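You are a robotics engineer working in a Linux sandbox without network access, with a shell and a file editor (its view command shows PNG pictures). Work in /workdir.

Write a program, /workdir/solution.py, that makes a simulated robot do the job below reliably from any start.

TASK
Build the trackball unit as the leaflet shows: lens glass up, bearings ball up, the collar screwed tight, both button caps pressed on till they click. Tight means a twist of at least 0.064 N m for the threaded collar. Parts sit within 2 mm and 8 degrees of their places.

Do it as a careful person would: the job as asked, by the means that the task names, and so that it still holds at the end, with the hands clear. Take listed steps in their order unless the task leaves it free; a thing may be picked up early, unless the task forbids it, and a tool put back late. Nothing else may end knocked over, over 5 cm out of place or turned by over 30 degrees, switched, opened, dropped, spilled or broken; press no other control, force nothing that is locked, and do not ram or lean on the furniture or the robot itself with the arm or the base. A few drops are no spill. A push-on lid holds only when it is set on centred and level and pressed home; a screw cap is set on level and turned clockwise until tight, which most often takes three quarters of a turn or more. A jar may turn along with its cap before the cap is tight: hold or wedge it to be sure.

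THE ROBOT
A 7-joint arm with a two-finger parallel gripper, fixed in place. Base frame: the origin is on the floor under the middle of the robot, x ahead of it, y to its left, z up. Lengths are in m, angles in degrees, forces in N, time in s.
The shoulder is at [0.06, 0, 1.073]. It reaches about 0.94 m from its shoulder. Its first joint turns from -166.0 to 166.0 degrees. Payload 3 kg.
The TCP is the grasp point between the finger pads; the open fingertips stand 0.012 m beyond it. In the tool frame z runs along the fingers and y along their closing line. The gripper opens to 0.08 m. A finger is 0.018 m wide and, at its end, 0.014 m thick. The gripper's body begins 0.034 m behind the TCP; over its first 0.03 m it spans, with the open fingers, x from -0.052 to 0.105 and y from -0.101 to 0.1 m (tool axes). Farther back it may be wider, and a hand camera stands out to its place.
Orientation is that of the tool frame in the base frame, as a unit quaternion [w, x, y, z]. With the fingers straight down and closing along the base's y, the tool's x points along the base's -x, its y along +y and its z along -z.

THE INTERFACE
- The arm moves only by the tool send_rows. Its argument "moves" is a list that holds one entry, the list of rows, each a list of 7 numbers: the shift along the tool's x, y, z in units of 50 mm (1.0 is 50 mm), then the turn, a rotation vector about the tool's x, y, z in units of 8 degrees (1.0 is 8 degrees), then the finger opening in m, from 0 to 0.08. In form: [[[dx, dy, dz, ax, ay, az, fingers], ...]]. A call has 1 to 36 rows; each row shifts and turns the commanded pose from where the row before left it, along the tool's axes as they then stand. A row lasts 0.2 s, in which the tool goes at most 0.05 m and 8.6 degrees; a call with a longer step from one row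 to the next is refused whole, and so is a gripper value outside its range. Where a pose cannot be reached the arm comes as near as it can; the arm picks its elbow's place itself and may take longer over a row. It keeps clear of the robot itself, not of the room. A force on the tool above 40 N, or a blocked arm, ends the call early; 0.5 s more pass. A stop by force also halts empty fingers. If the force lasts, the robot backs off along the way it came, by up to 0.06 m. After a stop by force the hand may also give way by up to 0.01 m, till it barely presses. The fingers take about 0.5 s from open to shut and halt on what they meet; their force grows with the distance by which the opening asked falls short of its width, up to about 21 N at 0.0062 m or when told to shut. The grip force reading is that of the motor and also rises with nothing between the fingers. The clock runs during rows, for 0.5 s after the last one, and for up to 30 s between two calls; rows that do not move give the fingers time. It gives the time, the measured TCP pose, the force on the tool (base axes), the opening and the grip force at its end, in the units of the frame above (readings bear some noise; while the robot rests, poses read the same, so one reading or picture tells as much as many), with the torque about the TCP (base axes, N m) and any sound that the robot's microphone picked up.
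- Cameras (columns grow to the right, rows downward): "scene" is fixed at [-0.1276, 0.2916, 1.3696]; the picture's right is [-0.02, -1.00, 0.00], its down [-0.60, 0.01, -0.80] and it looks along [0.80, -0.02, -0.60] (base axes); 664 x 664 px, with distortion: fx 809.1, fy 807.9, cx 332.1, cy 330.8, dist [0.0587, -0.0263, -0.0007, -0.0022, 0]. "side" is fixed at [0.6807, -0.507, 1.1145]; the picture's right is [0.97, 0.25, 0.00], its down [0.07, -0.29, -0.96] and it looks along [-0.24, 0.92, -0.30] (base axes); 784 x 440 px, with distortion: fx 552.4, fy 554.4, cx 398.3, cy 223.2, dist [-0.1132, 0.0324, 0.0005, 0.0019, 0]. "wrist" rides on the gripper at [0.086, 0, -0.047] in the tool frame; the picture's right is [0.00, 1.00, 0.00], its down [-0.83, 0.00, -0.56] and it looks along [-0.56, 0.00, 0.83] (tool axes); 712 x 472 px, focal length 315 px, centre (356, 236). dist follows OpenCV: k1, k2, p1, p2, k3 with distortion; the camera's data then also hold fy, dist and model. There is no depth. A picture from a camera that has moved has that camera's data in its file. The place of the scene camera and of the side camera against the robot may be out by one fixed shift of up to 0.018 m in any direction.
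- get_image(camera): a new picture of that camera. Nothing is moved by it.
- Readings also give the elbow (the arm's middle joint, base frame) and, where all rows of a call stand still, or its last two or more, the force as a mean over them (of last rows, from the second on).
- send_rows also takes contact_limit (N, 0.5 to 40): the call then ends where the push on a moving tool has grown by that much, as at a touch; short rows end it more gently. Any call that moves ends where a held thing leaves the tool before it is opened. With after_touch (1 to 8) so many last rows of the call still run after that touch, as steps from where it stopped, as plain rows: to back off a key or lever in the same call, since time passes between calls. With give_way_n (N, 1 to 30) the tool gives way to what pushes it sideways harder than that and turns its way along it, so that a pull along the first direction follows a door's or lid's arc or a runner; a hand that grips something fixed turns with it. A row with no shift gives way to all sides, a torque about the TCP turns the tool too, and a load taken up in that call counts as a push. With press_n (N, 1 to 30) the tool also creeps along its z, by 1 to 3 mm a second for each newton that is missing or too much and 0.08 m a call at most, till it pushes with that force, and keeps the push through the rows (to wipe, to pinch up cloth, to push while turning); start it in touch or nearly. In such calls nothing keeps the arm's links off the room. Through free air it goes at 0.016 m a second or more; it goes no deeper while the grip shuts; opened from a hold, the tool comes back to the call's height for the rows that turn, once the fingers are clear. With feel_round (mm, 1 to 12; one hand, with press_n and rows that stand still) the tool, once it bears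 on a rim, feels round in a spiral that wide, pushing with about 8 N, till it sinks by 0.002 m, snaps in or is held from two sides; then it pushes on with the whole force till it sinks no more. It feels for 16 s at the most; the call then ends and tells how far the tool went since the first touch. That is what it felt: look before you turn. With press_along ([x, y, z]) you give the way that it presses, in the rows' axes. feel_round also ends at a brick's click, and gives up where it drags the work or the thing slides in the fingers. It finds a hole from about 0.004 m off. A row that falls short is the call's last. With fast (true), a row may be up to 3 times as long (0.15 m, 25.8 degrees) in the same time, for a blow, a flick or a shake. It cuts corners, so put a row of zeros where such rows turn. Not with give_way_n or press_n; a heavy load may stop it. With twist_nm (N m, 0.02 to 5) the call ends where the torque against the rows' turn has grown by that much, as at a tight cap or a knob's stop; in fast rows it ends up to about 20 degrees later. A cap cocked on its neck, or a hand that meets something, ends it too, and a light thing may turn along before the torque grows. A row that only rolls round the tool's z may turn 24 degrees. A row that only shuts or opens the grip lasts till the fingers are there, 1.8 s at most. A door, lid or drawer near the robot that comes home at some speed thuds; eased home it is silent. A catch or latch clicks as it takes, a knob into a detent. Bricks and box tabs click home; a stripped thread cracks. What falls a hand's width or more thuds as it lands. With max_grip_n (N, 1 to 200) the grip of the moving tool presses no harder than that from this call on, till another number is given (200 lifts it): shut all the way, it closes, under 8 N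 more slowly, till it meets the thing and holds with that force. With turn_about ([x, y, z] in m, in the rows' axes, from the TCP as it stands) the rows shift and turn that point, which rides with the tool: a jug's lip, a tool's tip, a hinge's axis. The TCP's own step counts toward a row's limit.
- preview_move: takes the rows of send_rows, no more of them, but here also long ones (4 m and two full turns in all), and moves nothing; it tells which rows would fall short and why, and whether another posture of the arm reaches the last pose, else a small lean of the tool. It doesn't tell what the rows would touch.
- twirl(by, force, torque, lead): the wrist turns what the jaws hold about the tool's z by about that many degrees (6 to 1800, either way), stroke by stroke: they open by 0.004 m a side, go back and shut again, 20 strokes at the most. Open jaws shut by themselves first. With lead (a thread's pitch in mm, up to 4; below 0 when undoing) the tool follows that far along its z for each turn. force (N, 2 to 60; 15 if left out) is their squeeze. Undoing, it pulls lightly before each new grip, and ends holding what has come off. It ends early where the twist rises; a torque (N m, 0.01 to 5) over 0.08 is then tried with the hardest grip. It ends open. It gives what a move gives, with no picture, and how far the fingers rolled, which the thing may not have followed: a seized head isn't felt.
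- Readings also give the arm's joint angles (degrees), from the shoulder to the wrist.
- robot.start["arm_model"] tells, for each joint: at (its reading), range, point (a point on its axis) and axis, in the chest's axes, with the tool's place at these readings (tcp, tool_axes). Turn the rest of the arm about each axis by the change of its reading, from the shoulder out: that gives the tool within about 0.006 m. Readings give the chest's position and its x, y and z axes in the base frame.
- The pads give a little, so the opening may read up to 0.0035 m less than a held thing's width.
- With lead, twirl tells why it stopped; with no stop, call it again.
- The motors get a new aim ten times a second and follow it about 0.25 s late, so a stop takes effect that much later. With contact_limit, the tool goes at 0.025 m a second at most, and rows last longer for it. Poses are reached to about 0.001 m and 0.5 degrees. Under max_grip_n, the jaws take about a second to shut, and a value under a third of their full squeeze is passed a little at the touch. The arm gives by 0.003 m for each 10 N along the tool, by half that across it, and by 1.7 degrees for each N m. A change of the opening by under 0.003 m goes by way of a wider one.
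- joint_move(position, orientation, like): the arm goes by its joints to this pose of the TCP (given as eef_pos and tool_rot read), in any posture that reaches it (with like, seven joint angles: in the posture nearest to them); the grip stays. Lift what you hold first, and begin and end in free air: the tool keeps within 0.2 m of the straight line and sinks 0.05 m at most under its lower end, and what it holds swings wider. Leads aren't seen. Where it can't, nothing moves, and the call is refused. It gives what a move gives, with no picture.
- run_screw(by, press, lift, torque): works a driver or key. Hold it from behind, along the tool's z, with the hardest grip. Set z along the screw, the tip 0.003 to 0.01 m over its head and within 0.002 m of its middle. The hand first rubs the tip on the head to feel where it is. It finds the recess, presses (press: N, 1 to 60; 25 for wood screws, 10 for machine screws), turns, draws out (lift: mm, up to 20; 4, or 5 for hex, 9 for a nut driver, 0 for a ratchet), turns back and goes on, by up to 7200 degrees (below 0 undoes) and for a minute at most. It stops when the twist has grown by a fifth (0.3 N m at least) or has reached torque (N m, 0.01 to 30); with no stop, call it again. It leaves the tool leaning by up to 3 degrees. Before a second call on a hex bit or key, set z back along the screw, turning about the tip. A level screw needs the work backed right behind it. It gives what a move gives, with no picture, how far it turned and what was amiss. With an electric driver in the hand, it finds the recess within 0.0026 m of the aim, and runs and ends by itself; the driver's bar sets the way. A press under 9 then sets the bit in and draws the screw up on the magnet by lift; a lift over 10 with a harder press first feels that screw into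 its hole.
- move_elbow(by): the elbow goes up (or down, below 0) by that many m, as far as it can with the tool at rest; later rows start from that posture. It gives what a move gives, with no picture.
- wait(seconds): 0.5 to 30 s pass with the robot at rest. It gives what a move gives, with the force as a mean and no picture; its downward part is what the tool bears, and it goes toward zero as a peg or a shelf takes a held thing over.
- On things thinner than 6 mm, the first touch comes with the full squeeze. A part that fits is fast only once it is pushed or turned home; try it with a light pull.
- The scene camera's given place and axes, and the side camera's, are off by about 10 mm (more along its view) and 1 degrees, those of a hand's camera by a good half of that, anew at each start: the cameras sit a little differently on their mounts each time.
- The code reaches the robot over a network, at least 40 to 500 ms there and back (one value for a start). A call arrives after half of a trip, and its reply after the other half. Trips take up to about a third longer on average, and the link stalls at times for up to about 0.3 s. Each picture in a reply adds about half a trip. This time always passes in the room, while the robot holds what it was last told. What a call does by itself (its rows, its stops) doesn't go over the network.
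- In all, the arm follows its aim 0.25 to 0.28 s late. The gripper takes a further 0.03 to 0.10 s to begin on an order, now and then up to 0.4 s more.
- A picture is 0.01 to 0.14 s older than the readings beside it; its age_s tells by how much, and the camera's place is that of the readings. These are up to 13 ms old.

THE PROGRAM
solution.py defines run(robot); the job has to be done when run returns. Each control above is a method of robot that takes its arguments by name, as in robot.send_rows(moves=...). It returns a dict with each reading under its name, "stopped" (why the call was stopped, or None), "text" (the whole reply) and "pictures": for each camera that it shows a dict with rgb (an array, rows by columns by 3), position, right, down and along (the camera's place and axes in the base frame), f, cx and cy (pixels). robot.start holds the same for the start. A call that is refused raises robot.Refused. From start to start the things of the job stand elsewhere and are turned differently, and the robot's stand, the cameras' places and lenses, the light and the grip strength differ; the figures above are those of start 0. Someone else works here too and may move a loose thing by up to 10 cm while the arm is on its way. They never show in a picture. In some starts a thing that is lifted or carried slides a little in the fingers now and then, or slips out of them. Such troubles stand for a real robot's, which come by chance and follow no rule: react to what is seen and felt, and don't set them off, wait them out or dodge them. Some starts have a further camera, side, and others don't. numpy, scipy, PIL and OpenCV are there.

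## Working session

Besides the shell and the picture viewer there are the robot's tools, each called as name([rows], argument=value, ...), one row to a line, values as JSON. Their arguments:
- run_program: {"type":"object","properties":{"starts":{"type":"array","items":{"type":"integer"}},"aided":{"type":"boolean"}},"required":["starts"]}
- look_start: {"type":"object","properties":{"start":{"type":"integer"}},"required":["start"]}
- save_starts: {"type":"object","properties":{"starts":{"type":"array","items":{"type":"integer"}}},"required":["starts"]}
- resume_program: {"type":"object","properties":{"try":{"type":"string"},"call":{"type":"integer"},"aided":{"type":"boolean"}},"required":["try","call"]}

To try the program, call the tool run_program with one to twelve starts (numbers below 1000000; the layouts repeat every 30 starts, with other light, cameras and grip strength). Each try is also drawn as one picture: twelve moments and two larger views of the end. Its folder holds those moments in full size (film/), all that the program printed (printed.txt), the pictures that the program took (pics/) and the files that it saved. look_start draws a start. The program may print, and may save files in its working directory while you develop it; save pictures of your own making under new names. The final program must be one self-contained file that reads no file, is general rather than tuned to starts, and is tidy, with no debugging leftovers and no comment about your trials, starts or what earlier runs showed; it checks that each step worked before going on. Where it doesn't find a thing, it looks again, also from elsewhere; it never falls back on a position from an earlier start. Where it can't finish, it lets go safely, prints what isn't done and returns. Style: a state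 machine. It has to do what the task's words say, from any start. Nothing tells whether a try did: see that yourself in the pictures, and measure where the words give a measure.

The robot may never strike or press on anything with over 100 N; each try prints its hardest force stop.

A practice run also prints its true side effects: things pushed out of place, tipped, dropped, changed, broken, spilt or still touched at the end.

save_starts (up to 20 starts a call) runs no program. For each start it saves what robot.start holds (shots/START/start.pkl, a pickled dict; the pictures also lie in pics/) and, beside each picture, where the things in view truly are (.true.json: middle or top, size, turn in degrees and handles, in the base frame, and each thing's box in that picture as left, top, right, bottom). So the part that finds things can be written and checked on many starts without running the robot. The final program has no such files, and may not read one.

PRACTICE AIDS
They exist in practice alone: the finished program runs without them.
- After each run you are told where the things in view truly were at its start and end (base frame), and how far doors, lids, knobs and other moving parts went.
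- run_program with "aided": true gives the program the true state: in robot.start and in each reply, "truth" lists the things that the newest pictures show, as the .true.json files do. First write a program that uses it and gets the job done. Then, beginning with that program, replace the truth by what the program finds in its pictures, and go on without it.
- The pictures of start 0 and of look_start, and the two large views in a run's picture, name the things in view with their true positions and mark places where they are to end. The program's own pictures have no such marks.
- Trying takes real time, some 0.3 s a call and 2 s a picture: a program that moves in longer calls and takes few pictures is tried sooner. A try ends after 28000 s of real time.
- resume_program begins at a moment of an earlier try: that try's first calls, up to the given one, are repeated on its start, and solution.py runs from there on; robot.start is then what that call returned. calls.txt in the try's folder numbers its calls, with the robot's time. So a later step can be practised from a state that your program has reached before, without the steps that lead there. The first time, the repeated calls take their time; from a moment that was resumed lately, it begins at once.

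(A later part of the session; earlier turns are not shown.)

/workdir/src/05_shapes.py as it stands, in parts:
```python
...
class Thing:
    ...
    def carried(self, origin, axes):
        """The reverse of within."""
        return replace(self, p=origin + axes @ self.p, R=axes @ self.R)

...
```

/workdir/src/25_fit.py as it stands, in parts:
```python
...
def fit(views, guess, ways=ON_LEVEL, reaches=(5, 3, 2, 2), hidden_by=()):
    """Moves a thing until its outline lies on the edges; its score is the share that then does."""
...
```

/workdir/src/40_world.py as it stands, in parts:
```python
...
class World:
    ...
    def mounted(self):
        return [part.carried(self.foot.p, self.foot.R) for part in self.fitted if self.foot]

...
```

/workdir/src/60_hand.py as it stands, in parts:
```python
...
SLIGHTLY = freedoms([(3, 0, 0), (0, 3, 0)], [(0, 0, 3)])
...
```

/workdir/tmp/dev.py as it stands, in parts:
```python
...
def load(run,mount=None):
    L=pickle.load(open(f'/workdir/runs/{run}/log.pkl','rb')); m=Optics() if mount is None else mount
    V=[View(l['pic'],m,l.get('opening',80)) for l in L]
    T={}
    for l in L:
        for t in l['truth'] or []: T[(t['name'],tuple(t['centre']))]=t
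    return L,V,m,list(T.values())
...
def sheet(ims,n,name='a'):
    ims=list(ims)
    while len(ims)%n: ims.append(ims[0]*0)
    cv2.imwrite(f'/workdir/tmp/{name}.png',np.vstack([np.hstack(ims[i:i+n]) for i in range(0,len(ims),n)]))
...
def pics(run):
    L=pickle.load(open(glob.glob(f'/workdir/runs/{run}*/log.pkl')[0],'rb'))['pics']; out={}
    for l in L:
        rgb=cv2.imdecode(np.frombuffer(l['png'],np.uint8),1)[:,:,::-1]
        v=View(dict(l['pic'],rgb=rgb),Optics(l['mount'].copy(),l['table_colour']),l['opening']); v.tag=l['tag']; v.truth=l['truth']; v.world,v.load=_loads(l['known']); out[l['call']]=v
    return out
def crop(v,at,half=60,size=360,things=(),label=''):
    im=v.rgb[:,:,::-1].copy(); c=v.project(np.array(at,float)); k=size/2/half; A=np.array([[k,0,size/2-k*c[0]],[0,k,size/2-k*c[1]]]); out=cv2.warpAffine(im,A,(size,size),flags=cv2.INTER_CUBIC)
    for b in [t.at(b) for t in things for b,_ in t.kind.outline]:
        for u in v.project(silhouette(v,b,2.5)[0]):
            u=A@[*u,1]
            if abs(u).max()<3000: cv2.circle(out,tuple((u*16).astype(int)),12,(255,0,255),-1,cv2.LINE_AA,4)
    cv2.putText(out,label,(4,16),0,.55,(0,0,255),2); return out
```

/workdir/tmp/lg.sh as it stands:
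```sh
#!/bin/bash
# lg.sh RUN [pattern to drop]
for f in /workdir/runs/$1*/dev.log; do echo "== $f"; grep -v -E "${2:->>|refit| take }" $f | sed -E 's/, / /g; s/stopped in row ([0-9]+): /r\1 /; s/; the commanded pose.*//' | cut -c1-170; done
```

run_program(starts=[0,31], aided=true)

```text
start 0: the program ran to its end; ended at 556 s after 295 calls; force stops 0; side effects: none; picture: runs/019_start0/film.png
truly, at the start (base frame, m): weighted foot middle [0.545, 0.311, 0.757], turned -52.0 degrees; blue sensor board middle [0.435, 0.516, 0.755], turned -22.0 degrees; bearing carrier middle [0.651, 0.224, 0.747], turned 173.0 degrees; lens barrel middle [0.408, 0.433, 0.751], turned 70.0 degrees; ball bearing unit middle [0.397, 0.292, 0.748], turned -163.0 degrees; ball bearing unit middle [0.549, 0.204, 0.748], turned 12.0 degrees; ball bearing unit middle [0.42, 0.27, 0.748], turned 105.0 degrees; red ball middle [0.364, 0.368, 0.757], turned 116.0 degrees; threaded collar middle [0.718, 0.269, 0.766], turned 57.0 degrees; button cap middle [0.759, 0.098, 0.746], turned -60.0 degrees; button cap middle [0.641, 0.374, 0.746], turned 42.0 degrees
truly, at the end (base frame, m): weighted foot middle [0.545, 0.312, 0.757], turned -52.0 degrees; blue sensor board middle [0.545, 0.312, 0.766], turned -53.0 degrees; bearing carrier middle [0.545, 0.312, 0.772], turned -53.0 degrees; lens barrel middle [0.545, 0.312, 0.775], turned 65.0 degrees; ball bearing unit middle [0.546, 0.298, 0.782], turned -165.0 degrees; ball bearing unit middle [0.556, 0.32, 0.782], turned 8.0 degrees; ball bearing unit middle [0.532, 0.317, 0.782], turned 103.0 degrees; red ball middle [0.545, 0.312, 0.802], turned 114.0 degrees; threaded collar middle [0.545, 0.312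, 0.782], turned 54.0 degrees; button cap middle [0.516, 0.349, 0.763], turned -53.0 degrees; button cap middle [0.574, 0.274, 0.763], turned -53.0 degrees; small parts tray middle [0.446, 0.468, 0.746], turned -42.0 degrees; leaflet middle [0.734, 0.487, 0.873], turned -50.0 degrees
The trackball unit is built.

start 31: the program ran to its end; ended at 851 s after 436 calls; force stops 0; side effects: none; picture: runs/019_start31/film.png
truly, at the start (base frame, m): weighted foot middle [0.626, 0.56, 0.757], turned 61.0 degrees; blue sensor board middle [0.403, 0.687, 0.755], turned -2.0 degrees; bearing carrier middle [0.575, 0.409, 0.747], turned -53.0 degrees; lens barrel middle [0.476, 0.734, 0.746], turned -33.0 degrees; ball bearing unit middle [0.518, 0.501, 0.748], turned 59.0 degrees; ball bearing unit middle [0.554, 0.461, 0.748], turned 5.0 degrees; ball bearing unit middle [0.447, 0.627, 0.752], turned -34.0 degrees; red ball middle [0.67, 0.338, 0.757], turned 104.0 degrees; threaded collar middle [0.782, 0.444, 0.766], turned -171.0 degrees; button cap middle [0.741, 0.299, 0.746], turned 70.0 degrees; button cap middle [0.656, 0.42, 0.746], turned 165.0 degrees
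truly, at the end (base frame, m): weighted foot middle [0.582, 0.532, 0.757], turned 71.0 degrees; blue sensor board middle [0.581, 0.532, 0.766], turned 71.0 degrees; bearing carrier middle [0.582, 0.532, 0.772], turned 72.0 degrees; lens barrel middle [0.582, 0.532, 0.775], turned 28.0 degrees; ball bearing unit middle [0.569, 0.536, 0.782], turned 52.0 degrees; ball bearing unit middle [0.584, 0.519, 0.782], turned 37.0 degrees; ball bearing unit middle [0.592, 0.541, 0.782], turned -35.0 degrees; red ball middle [0.582, 0.532, 0.802], turned 105.0 degrees; threaded collar middle [0.582, 0.532, 0.782], turned 175.0 degrees; button cap middle [0.741, 0.299, 0.746], turned 70.0 degrees; button cap middle [0.456, 0.464, 0.746], turned -132.0 degrees; small parts tray middle [0.429, 0.646, 0.746], turned -22.0 degrees; leaflet middle [0.78, 0.681, 0.873], turned -45.0 degrees
place_foot: the fingers did not get the foot
place_foot: the fingers did not get the foot
place_foot: the fingers did not get the foot
place_foot: the fingers did not get the foot
place_foot: the fingers did not get the foot
place_foot: the fingers did not get the foot
insert: the orange cap is askew in the fingers
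Traceback (most recent call last):
  File "solution.py", line 1908, in run
    try: b.run(getattr(b, first))
         ~~~~~^^^^^^^^^^^^^^^^^^^
  File "solution.py", line 1502, in run
    state = state()
  File "solution.py", line 1895, in g
    try: return f()
                ~^^
  File "solution.py", line 1786, in examine_foot
    foot = self.refit(views, world.foot, reaches=(8, 5, 3, 2))
  File "solution.py", line 1902, in g
    old = b.load; r = f(*a, **k)
                      ~^^^^^^^^^
  File "solution.py", line 1357, in refit
    return fit(views, thing, ways, reaches, partial(self.world.hiding, thing=thing, load=self.load))
  File "solution.py", line 642, in fit
    gone = gone + robust_step(*map(np.concatenate, zip(*equations)), gone, max(0.3, reach / 6))
                  ~~~~~~~~~~~^^^^^^^^^^^^^^^^^^^^^^^^^^^^^^^^^^^^^^^^^^^^^^^^^^^^^^^^^^^^^^^^^^
TypeError: robust_step() missing 3 required positional arguments: 'clarity', 'gone', and 'scale'
```

```bash
cd /workdir; tmp/lg.sh 019_start0 '>>|refit| take |   down|check_load' | cut -c1-150
```

```text
== /workdir/runs/019_start0/dev.log
17 survey:board0 found 0.63 0.64 0.41
25 calibrate:board0 feet 0.83 0.76
40 insert:board0  load 0.97 0.97 [-0.12 0.02 0.08] 0.30
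45 insert:board0 peck True [-0.12 0.35 7.37] [0.43 0.59 -0.3]
48 release:board0 foot [0.31 0.04 0.0] -0.03 0.65
48 release:board0 seen [-0.21 -0.11 -0.27] 0.74 0.55 0.79
62 insert:carrier1  load 0.81 0.81 [0.04 0.01 -0.02] 0.94
67 insert:carrier1 peck True [0.19 -0.03 9.59] [0.98 -0.12 -2.6]
70 release:carrier1 foot [-0.6 0.14 0.0] -0.02 0.84
70 release:carrier1 seen [0.3 -0.27 0.38] 0.11 0.21 0.95
84 insert:lens2  load 0.93 0.94 [-0.44 -0.0 0.27] 0.25
87 insert:lens2 peck True [-0.53 0.11 4.61] [-1.15 -0.1 0.46]
90 release:lens2 foot [0.48 -0.09 0.0] 0.10 0.77
90 release:lens2 seen [-0.17 -0.07 0.07] 0.94 0.05 0.96
104 insert:bearing3  load 0.82 0.90 [0.27 0.01 -0.04] 1.98
106 insert:bearing3 peck False [0.53 -0.3 -0.14] [0.26 -0.02 -2.14]
111 insert:bearing3 peck True [-0.05 0.25 4.48] [0.01 0.11 0.15]
114 release:bearing3 foot [-0.45 -0.19 0.0] 0.04 0.70
114 release:bearing3 seen [-0.09 0.0 -0.84] 0.14 0.01 0.89
129 insert:bearing4  load 0.78 0.83 [-1.07 0.0 0.88] 1.13
130 insert:bearing4 peck False [0.51 0.25 0.17] [-0.29 -0.21 -1.99]
135 insert:bearing4 peck True [0.05 -0.03 4.51] [-0.21 -0.07 0.29]
138 release:bearing4 foot [0.44 0.31 0.0] -0.00 0.69
138 release:bearing4 seen [-0.05 0.14 -0.59] 0.58 0.01 0.91
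152 insert:bearing5  load 0.82 0.86 [0.44 -0.01 -0.46] 1.23
155 insert:bearing5 peck True [-1.12 0.19 4.09] [-0.42 -0.28 0.02]
158 release:bearing5 foot [-0.21 -0.21 0.0] -0.12 0.72
158 release:bearing5 seen [-0.26 -0.42 0.46] 0.54 0.02 0.62
172 insert:ball6  load 0.63 0.65 [0.57 0.01 -0.09] 1.52
175 insert:ball6 peck True [0.47 -0.14 3.32] [-0.18 -0.16 -1.63]
178 release:ball6 foot [0.34 0.2 0.0] 0.05 0.89
178 release:ball6 seen [-0.48 -0.25 -0.14] 0.32 -0.27 0.61
191 insert:collar7  load 0.83 0.84 [-0.1 0.01 -0.08] 0.82
196 insert:collar7 peck True [0.06 0.04 18.88] [0.06 -0.08 2.3]
201 tighten:collar7 stroke 294.00 -0.88 -1.08 53.00 None
206 tighten:collar7 stroke 294.00 -0.88 -1.58 53.20 None
211 tighten:collar7 stroke 294.00 -0.63 -1.18 53.30 None
216 tighten:collar7 stroke 294.00 104.34 -0.98 52.60 r18 the torque grew by the amount asked
227 tighten:collar7 twists [0.04 0.03 0.08 0.07 0.07 0.12 0.1 0.09 0.09 0.09 0.21]
230 release:collar7 foot [0.01 0.13 0.0] -0.07 0.80
230 release:collar7 seen [-0.03 0.14 0.08] 0.29 0.16 0.71
244 pick:orange cap8  load 0.93 0.94 [0.02 0.0 -0.05] 1.11
263 insert:orange cap8  load 0.97 0.99 [0.42 0.01 -0.26] 1.23
265 insert:orange cap8 lowered 5.09 [0.13 -0.0 5.08]
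266 insert:orange cap8 press True 6.19 [0.11 -0.14 6.18] r2 it sank and bears again or is held from two sides
269 release:orange cap8 foot [-0.85 0.93 0.0] -0.05 0.86
269 release:orange cap8 seen [0.75 -0.02 -0.43] 1.25 -0.62 0.91
284 insert:white cap9  load 0.75 0.82 [-0.85 -0.0 0.5] 2.03
290 insert:white cap9 lowered 5.19 [0.2 -0.23 5.19]
291 insert:white cap9 press True 6.38 [0.37 0.17 6.4] r2 it sank and bears again or is held from two sides
294 release:white cap9 foot [1.18 -1.51 0.0] -0.08 0.82
294 release:white cap9 seen [-1.29 0.06 0.07] 2.75 -0.52 0.82
295 finish:end10 END real=694
```

```bash
cd /workdir && tmp/lg.sh 019_start31 '>>|refit| take |   down|check_load' | cut -c1-150; awk '$1>=24 && $1<=34' runs/019_start31/calls.log | cut -c1-230
```

```text
== /workdir/runs/019_start31/dev.log
17 survey:board0 found 0.44 0.48 0.61
25 calibrate:board0 feet 0.86 0.79
41 examine_foot:board0 foot [0.67 0.68 0.0] -2.20 0.72
48 place_foot:board0 TROUBLE the fingers did not get the foot
55 examine_foot:board0 foot [0.04 0.1 0.0] 0.02 0.68
62 place_foot:board0 TROUBLE the fingers did not get the foot
69 examine_foot:board0 foot [0.09 0.05 0.0] 0.03 0.66
76 place_foot:board0 TROUBLE the fingers did not get the foot
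83 examine_foot:board0 foot [0.06 -0.05 0.0] -0.00 0.72
90 place_foot:board0 TROUBLE the fingers did not get the foot
97 examine_foot:board0 foot [-0.15 -0.11 0.0] -0.04 0.75
104 place_foot:board0 TROUBLE the fingers did not get the foot
111 examine_foot:board0 foot [-0.24 0.17 0.0] 0.09 0.73
118 place_foot:board0 TROUBLE the fingers did not get the foot
125 examine_foot:board0 foot [-0.09 0.16 0.0] -0.05 0.67
141 examine_foot:board0 foot [-0.2 -0.25 0.0] -0.96 0.62
156 insert:board0  load 0.87 0.88 [-0.59 0.02 0.39] 0.12
159 insert:board0 peck False [-1.56 -1.47 0.37] [1.67 1.03 -6.78]
163 insert:board0 peck False [-1.86 0.06 0.48] [1.48 1.02 -6.19]
169 insert:board0 peck True [0.33 0.12 8.85] [-0.07 0.51 -0.4]
172 release:board0 foot [-0.04 0.46 0.0] 0.17 0.65
172 release:board0 seen [-0.26 0.09 0.55] 0.78 -0.05 0.86
186 insert:carrier1  load 0.83 0.84 [0.03 0.02 -0.01] 0.24
189 insert:carrier1 peck False [-0.5 -0.44 1.1] [4.84 -1.15 -7.17]
195 insert:carrier1 peck True [0.2 -0.3 9.6] [0.08 -0.06 -0.3]
198 release:carrier1 foot [0.22 -0.26 0.0] 0.05 0.74
198 release:carrier1 seen [-0.44 -0.04 0.96] 0.05 -0.09 0.93
212 pick:lens2  load 0.84 0.96 [-1.6 -0.0 1.12] 89.78
231 pick:lens2  load 0.82 0.88 [-0.98 -0.05 0.64] 23.27
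249 insert:lens2  load 0.91 0.95 [-0.9 -0.01 0.59] 0.42
251 insert:lens2 peck True [1.3 0.05 4.61] [-0.11 0.01 0.1]
254 release:lens2 foot [0.16 -0.02 0.0] 0.06 0.75
254 release:lens2 seen [-0.17 -0.15 0.99] 0.85 -0.00 0.94
268 insert:bearing3  load 0.79 0.97 [0.32 -0.01 -0.47] 2.59
272 insert:bearing3 peck True [-0.27 1.06 4.44] [0.04 0.2 -0.02]
275 release:bearing3 foot [0.82 -0.34 0.0] -0.23 0.63
275 release:bearing3 seen [0.17 -0.05 0.31] 0.41 -0.02 0.83
289 insert:bearing4  load 0.72 0.81 [-2.7 -0.0 2.02] 1.39
291 insert:bearing4 peck False [0.19 -1.19 0.7] [0.27 0.55 -3.2]
293 insert:bearing4 peck False [0.52 -1.12 0.51] [-0.79 1.44 -1.95]
297 insert:bearing4 peck True [-0.47 -0.29 4.91] [0.11 0.04 0.13]
300 release:bearing4 foot [-1.66 0.64 0.0] 0.57 0.77
300 release:bearing4 seen [0.18 -0.37 0.88] 0.64 0.01 0.57
314 insert:bearing5  load 0.72 0.72 [0.52 -0.0 -0.53] 1.44
317 insert:bearing5 peck False [-1.77 -0.43 0.55] [-0.23 0.27 -2.24]
322 insert:bearing5 peck True [-0.23 -0.4 3.7] [-0.21 0.1 0.43]
325 release:bearing5 foot [0.48 -0.47 0.0] -0.34 0.80
325 release:bearing5 seen [0.13 0.25 0.74] 0.09 0.01 0.79
341 insert:ball6  load 0.76 0.76 [-0.94 0.02 -0.08] 3.49
343 insert:ball6 peck True [-0.02 0.23 3.58] [-0.02 0.21 0.08]
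346 release:ball6 foot [0.56 0.27 0.0] -0.06 0.77
346 release:ball6 seen [0.17 -0.08 0.65] 0.22 -0.04 0.79
359 pick:collar7  load 0.72 0.82 [-0.36 0.02 0.55] 1.99
376 insert:collar7  load 0.63 0.66 [-0.37 -0.02 0.01] 1.43
380 insert:collar7 peck True [0.64 0.01 18.84] [0.01 0.14 -1.1]
386 tighten:collar7 stroke 294.00 -0.48 -1.34 53.70 None
393 tighten:collar7 stroke 294.00 -0.84 -0.54 53.40 None
398 tighten:collar7 stroke 294.00 -1.09 -2.44 53.80 None
404 tighten:collar7 stroke 294.00 106.29 -1.24 53.70 r18 the torque grew by the amount asked
413 tighten:collar7 twists [0.09 0.09 0.08 0.14 0.12 0.12 0.08 0.16 0.27]
416 release:collar7 foot [0.14 -0.18 0.0] -0.27 0.84
416 release:collar7 seen [0.12 -0.17 0.76] 0.57 -0.07 0.62
430 insert:orange cap8  load 0.21 0.23 [0.26 0.01 0.88] 1.45
430 insert:orange cap8 TROUBLE the orange cap is askew in the fingers
433 put_aside:orange cap8  load 0.90 0.93 [1.11 -0.0 -0.69] 1.88
436 examine_foot:orange cap8 END real=967
24 calibrate:board0 18 {} 62.7 [605.1, 548.3, 838.0] [-0.5, 0.2, 0.6] [0.0, -0.03, 0.0] 0.0799 0.2 ['mean force: [-0.08, -0.17, -0.07]']
26 place_foot:board0 1 {} 67.3 [605.2, 548.3, 838.0] [0.0, 0.5, 0.2] [-0.03, -0.01, -0.01] 0.0799 0.1 []
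27 place_foot:board0 25 {} 73.2 [628.4, 560.7, 812.1] [-0.1, -0.7, -0.4] [0.02, 0.0, 0.01] 0.0539 0.1 ['mean force: [0.0, 0.22, -0.24]']
28 place_foot:board0 5 {'contact_limit': 6} 74.8 [626.9, 560.6, 798.6] [0.4, -0.3, -0.4] [-0.02, -0.01, 0.02] 0.0539 0.1 ['mean force: [0.32, -0.04, -0.44]']
30 place_foot:board0 1 {} 75.8 [627.2, 560.7, 793.4] [0.4, 0.3, -0.4] [0.02, 0.02, 0.0] 0.0539 0.1 []
31 place_foot:board0 9 {'contact_limit': 4} 78.2 [626.9, 560.1, 772.6] [0.3, -0.7, 0.2] [0.03, 0.02, -0.01] 0.0539 0.2 []
32 place_foot:board0 1 {} 79.4 [626.6, 560.2, 772.3] [0.6, 0.2, 0.3] [0.01, 0.02, 0.04] 0.0452 20.4 ['mean force: [-0.02, 0.15, 0.26]']
33 place_foot:board0 12 {} 82.4 [595.4, 530.7, 772.6] [2.0, 2.3, -0.7] [-0.16, -0.15, 0.1] 0.0452 19.6 []
34 place_foot:board0 1 {} 83.5 [595.0, 530.0, 772.2] [0.0, 0.6, -0.1] [0.02, -0.02, 0.04] 0.0551 0.1 ['mean force: [0.7, 0.74, 0.0]']
```

View /workdir/runs/019_start0/film.png

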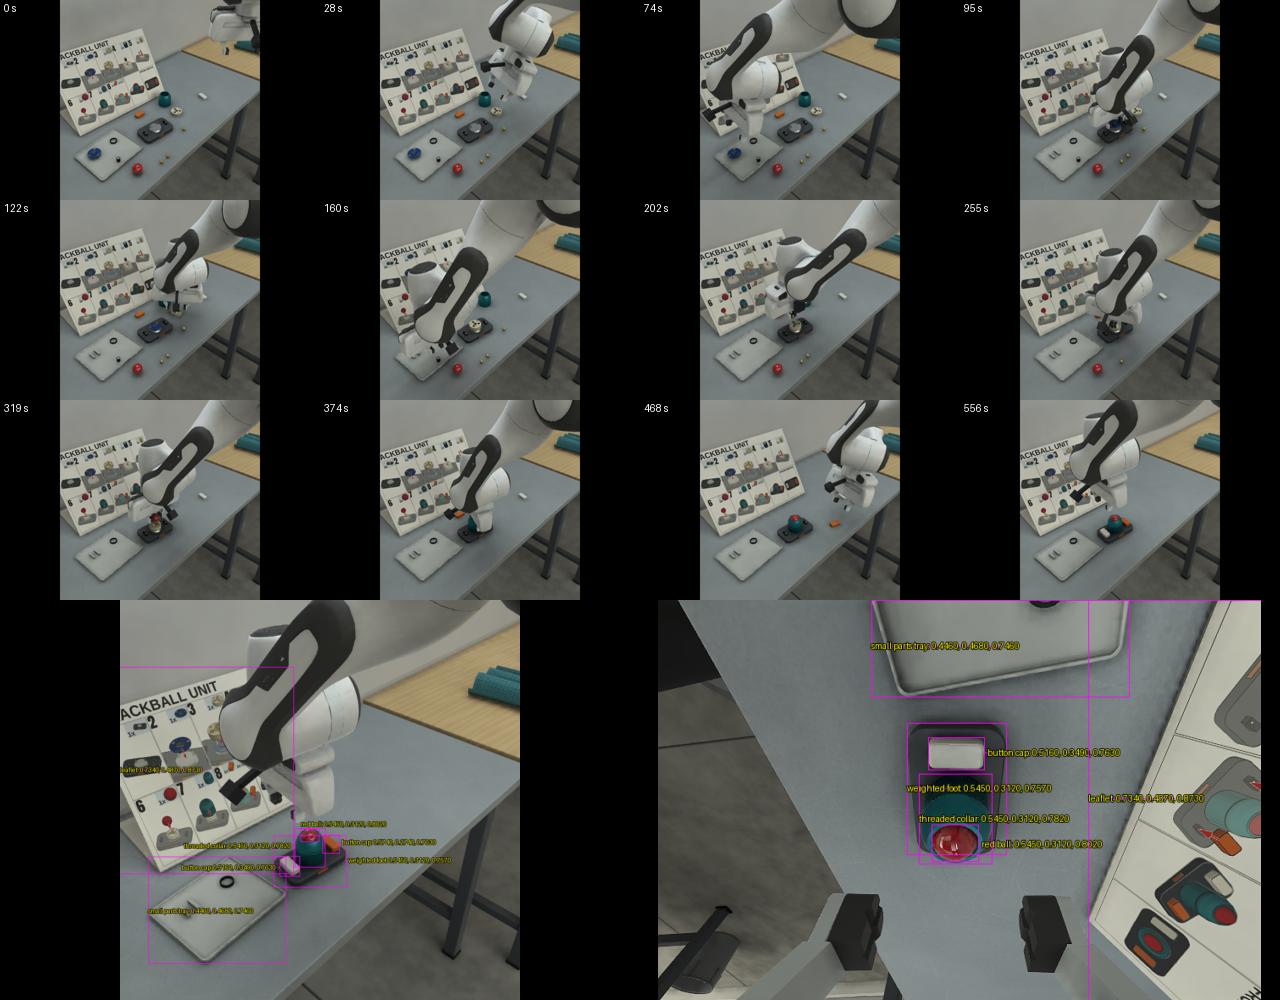

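```bash
cd /workdir && cat > tmp/t9.py <<'E'
exec(open('/workdir/tmp/dev.py').read())
import re,ast
for run in sys.argv[1:]:
    P=pics(run); C={}
    for l in open(glob.glob(f'/workdir/runs/{run}*/calls.log')[0]):
        m=re.match(r'(\d+) \S* \d+ (\{.*?\}) ([\d.]+) (\[.*?\])',l); C[int(m[1])]=np.array(eval(m[4]))
    D=np.array([(v.tcp-C[c-1])@np.eye(3) for c,v in P.items() if c-1 in C]); DT=np.array([(v.tcp-C[c-1])@v.tool_axes for c,v in P.items() if c-1 in C])
    print(run,'tcp-arm',D.mean(0),D.std(0),'tool',DT.mean(0),DT.std(0),abs(D).max(0)); print(v.optics.mount,v.world.table)
E
python3 tmp/t9.py 019_start0 019_start31; sed -n '/^268/,/^325/p' runs/019_start31/dev.log | grep -v '>>' | cut -c1-130; awk '$1>=45 && $1<=48' runs/019_start31/calls.log | cut -c1-150;  awk '$1>=265 && $1<=273' runs/019_start31/calls.log | cut -c1-150
```

```text
268 insert:bearing3  load 0.79 0.97 [0.32, -0.01, -0.47] 2.59
268 insert:bearing3  check_load [-1.96, -0.04, 16.64] [2.52, 0.22] 174.80 s 0.97 w 9.00
268 insert:bearing3  refit carrier d [0.12, -0.64, 0.0] -0.34 s 0.84
269 insert:bearing3    down [0.13, 1.09, 0.45] [0.4, -0.05, -0.29]
270 insert:bearing3    down [-0.16, 1.06, 2.04] [-0.1, 0.22, 0.06]
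271 insert:bearing3    down [-0.41, 1.13, 3.43] [0.17, 0.18, 0.24]
272 insert:bearing3 peck True [-0.27, 1.06, 4.44] [0.04, 0.2, -0.02]
275 release:bearing3 foot [0.82, -0.34, 0.0] -0.23 0.63
275 release:bearing3  refit bearing d [0.1, 0.14, 0.31] -0.02 s 0.83
275 release:bearing3  refit bearing d [0.02, 0.11, -2.24] 0.01 s 0.51
275 release:bearing3  refit bearing d [0.13, 0.25, 1.62] -0.02 s 0.35
275 release:bearing3  refit bearing d [0.02, 0.04, -1.61] -0.01 s 0.50
275 release:bearing3 seen [0.17, -0.05, 0.31] 0.41 -0.02 0.83
283 pick:bearing4  refit bearing d [-0.32, -0.23, 0.0] 0.58 s 0.75
286 pick:bearing4  take [-2.72, 0.04, 18.08] [-0.05, -0.32] -115.09 s 0.75 w 8.50
289 insert:bearing4  load 0.72 0.81 [-2.7, -0.0, 2.02] 1.39
289 insert:bearing4  check_load [-3.15, 0.04, 17.86] [0.05, -0.32] -115.08 s 0.72 w 8.50
289 insert:bearing4  refit carrier d [-0.46, 0.23, 0.0] -0.74 s 0.89
290 insert:bearing4    down [0.37, -1.06, 0.5] [0.2, -0.5, -0.62]
291 insert:bearing4    down [0.19, -1.19, 0.7] [0.27, 0.55, -3.2]
291 insert:bearing4 peck False [0.19, -1.19, 0.7] [0.27, 0.55, -3.2]
293 insert:bearing4    down [0.52, -1.12, 0.51] [-0.79, 1.44, -1.95]
293 insert:bearing4 peck False [0.52, -1.12, 0.51] [-0.79, 1.44, -1.95]
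295 insert:bearing4    down [0.32, -0.13, 1.81] [-0.14, -0.05, 0.06]
296 insert:bearing4    down [-0.39, -0.68, 2.71] [1.03, 0.19, -0.11]
297 insert:bearing4 peck True [-0.47, -0.29, 4.91] [0.11, 0.04, 0.13]
300 release:bearing4 foot [-1.66, 0.64, 0.0] 0.57 0.77
300 release:bearing4  refit bearing d [0.41, 0.06, 0.88] 0.01 s 0.57
300 release:bearing4  refit bearing d [0.36, 0.03, -1.52] 0.01 s 0.55
300 release:bearing4  refit bearing d [-0.04, 0.01, 0.8] 0.01 s 0.38
300 release:bearing4  refit bearing d [0.07, 0.01, -1.59] 0.02 s 0.21
300 release:bearing4 seen [0.18, -0.37, 0.88] 0.64 0.01 0.57
308 pick:bearing5  refit bearing d [0.54, 0.19, 0.0] 2.25 s 0.91
311 pick:bearing5  take [-2.66, 0.02, 16.36] [0.19, -0.18] 35.36 s 0.91 w 9.10
314 insert:bearing5  load 0.72 0.72 [0.52, -0.0, -0.53] 1.44
314 insert:bearing5  check_load [-3.02, 0.02, 16.11] [0.2, -0.18] 35.36 s 0.72 w 9.10
314 insert:bearing5  refit carrier d [0.83, 0.11, 0.0] -0.75 s 0.87
315 insert:bearing5    down [-1.91, -0.56, -1.05] [-0.18, -0.03, -0.02]
316 insert:bearing5    down [-1.7, -0.36, 0.55] [0.35, 0.28, -1.12]
317 insert:bearing5    down [-1.77, -0.43, 0.55] [-0.23, 0.27, -2.24]
317 insert:bearing5 peck False [-1.77, -0.43, 0.55] [-0.23, 0.27, -2.24]
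319 insert:bearing5    down [-0.29, -0.47, -0.5] [0.15, -0.02, 0.15]
320 insert:bearing5    down [-0.29, -0.47, 0.5] [0.11, -0.16, 0.25]
321 insert:bearing5    down [-0.01, -0.34, 2.7] [0.11, 0.09, 0.2]
322 insert:bearing5 peck True [-0.23, -0.4, 3.7] [-0.21, 0.1, 0.43]
325 release:bearing5 foot [0.48, -0.47, 0.0] -0.34 0.80
46 place_foot:board0 1 {} 109.6 [596.3, 530.3, 791.8] [0.8, -0.7, 0.8] [0.04, 0.01, -0.01] 0.0543 0.1 []
47 place_foot:board0 9 {'contact_limit': 4} 112.0 [596.5, 531.8, 768.5] [-0.2, -0.2, -0.1] [0.06, -0.01, 0.03] 0.0543 0.0 []
48 place_foot:board0 1 {} 113.2 [596.5, 531.8, 768.7] [0.3, 0.1, -0.6] [-0.03, 0.02, 0.01] 0.0457 18.9 ['mean force: [-0.09, -0.01, -0.17]']
265 pick:bearing3 1 {} 539.9 [516.4, 501.2, 758.0] [0.4, -1.2, 0.2] [0.01, 0.02, 0.02] 0.009 17.4 ['mean force: [0.12, 0.23, 0.07]']
266 insert:bearing3 11 {} 542.7 [566.8, 537.5, 815.5] [-0.2, -0.4, 0.2] [0.0, -0.01, 0.01] 0.009 17.9 ['mean force: [0.23, 0.11, -0.06]']
267 insert:bearing3 6 {'contact_limit': 6} 544.5 [567.4, 537.8, 801.0] [-0.6, -0.9, 0.4] [-0.01, 0.02, -0.01] 0.009 18.3 ['mean force: [-0.16, 0.01, -
269 insert:bearing3 5 {} 546.4 [568.5, 537.0, 796.8] [0.2, 1.0, 0.6] [0.03, -0.01, 0.02] 0.009 17.3 ['mean force: [-0.38, 0.08, 0.31]']
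270 insert:bearing3 4 {} 547.8 [568.7, 536.9, 795.2] [0.1, -0.2, -0.2] [-0.02, 0.01, 0.0] 0.009 18.0 ['mean force: [0.16, 0.18, -0.06]']
271 insert:bearing3 4 {} 549.2 [568.9, 536.9, 793.8] [0.9, -0.1, 0.3] [0.02, -0.03, 0.0] 0.009 18.1 ['mean force: [-0.11, 0.23, -0.23]']
272 insert:bearing3 4 {} 550.6 [568.7, 536.9, 792.8] [0.1, -0.8, -0.6] [0.03, 0.03, 0.02] 0.009 17.5 ['mean force: [0.03, 0.2, 0.02]']
273 release:bearing3 1 {} 551.9 [568.8, 536.9, 792.8] [0.7, -0.3, 0.4] [0.01, 0.04, 0.02] 0.0148 0.0 ['mean force: [-0.01, -0.17, 0.18]']Traceback (most recent call last):
  File "/workdir/tmp/t9.py", line 6, in <module>
    m=re.match(r'(\d+) \S* \d+ (\{.*?\}) ([\d.]+) (\[.*?\])',l); C[int(m[1])]=np.array(eval(m[4]))
                                                                                            ~^^^
TypeError: 'NoneType' object is not subscriptable
```

```bash
cd /workdir && sed -i 's/,l); C\[int(m\[1\])\]=np.array(eval(m\[4\]))/,l)\n        if m: C[int(m[1])]=np.array(eval(m[4]))/' tmp/t9.py && python3 tmp/t9.py 019_start0 019_start31; python3 - <<'E'
exec(open('/workdir/tmp/dev.py').read())
P=pics('019_start31')
ims=[]
for c in [249,268,289,314]:
    v=P[c]; ld=v.load.carried(v.tcp,v.tool_axes); ca=fit([v],v.world.mounted[1],SLIGHTLY,hidden_by=ld.bodies)
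    ims.append(crop(v,v.tcp+v.tool_axes[:,2]*18,60,things=[ca,ld],label=f'{c} {v.tag}'))
for c in [156,186,376,430]:
    v=P[c]; ld=v.load.carried(v.tcp,v.tool_axes)
    ims.append(crop(v,v.tcp+v.tool_axes[:,2]*18,170,things=[v.world.foot,ld],label=f'{c} {v.tag}'))
sheet(ims,4)
E
```

```text
019_start0 tcp-arm [ 0.09  0.03 -0.02] [0.16 0.13 0.16] tool [-0.05 -0.01  0.02] [0.18 0.14 0.15] [0.45 0.42 0.31]Traceback (most recent call last):
  File "/workdir/tmp/t9.py", line 9, in <module>
    print(run,'tcp-arm',D.mean(0),D.std(0),'tool',DT.mean(0),DT.std(0),abs(D).max(0)); print(v.optics.mount,v.world.table)
                                                                                             ^
NameError: name 'v' is not defined
```

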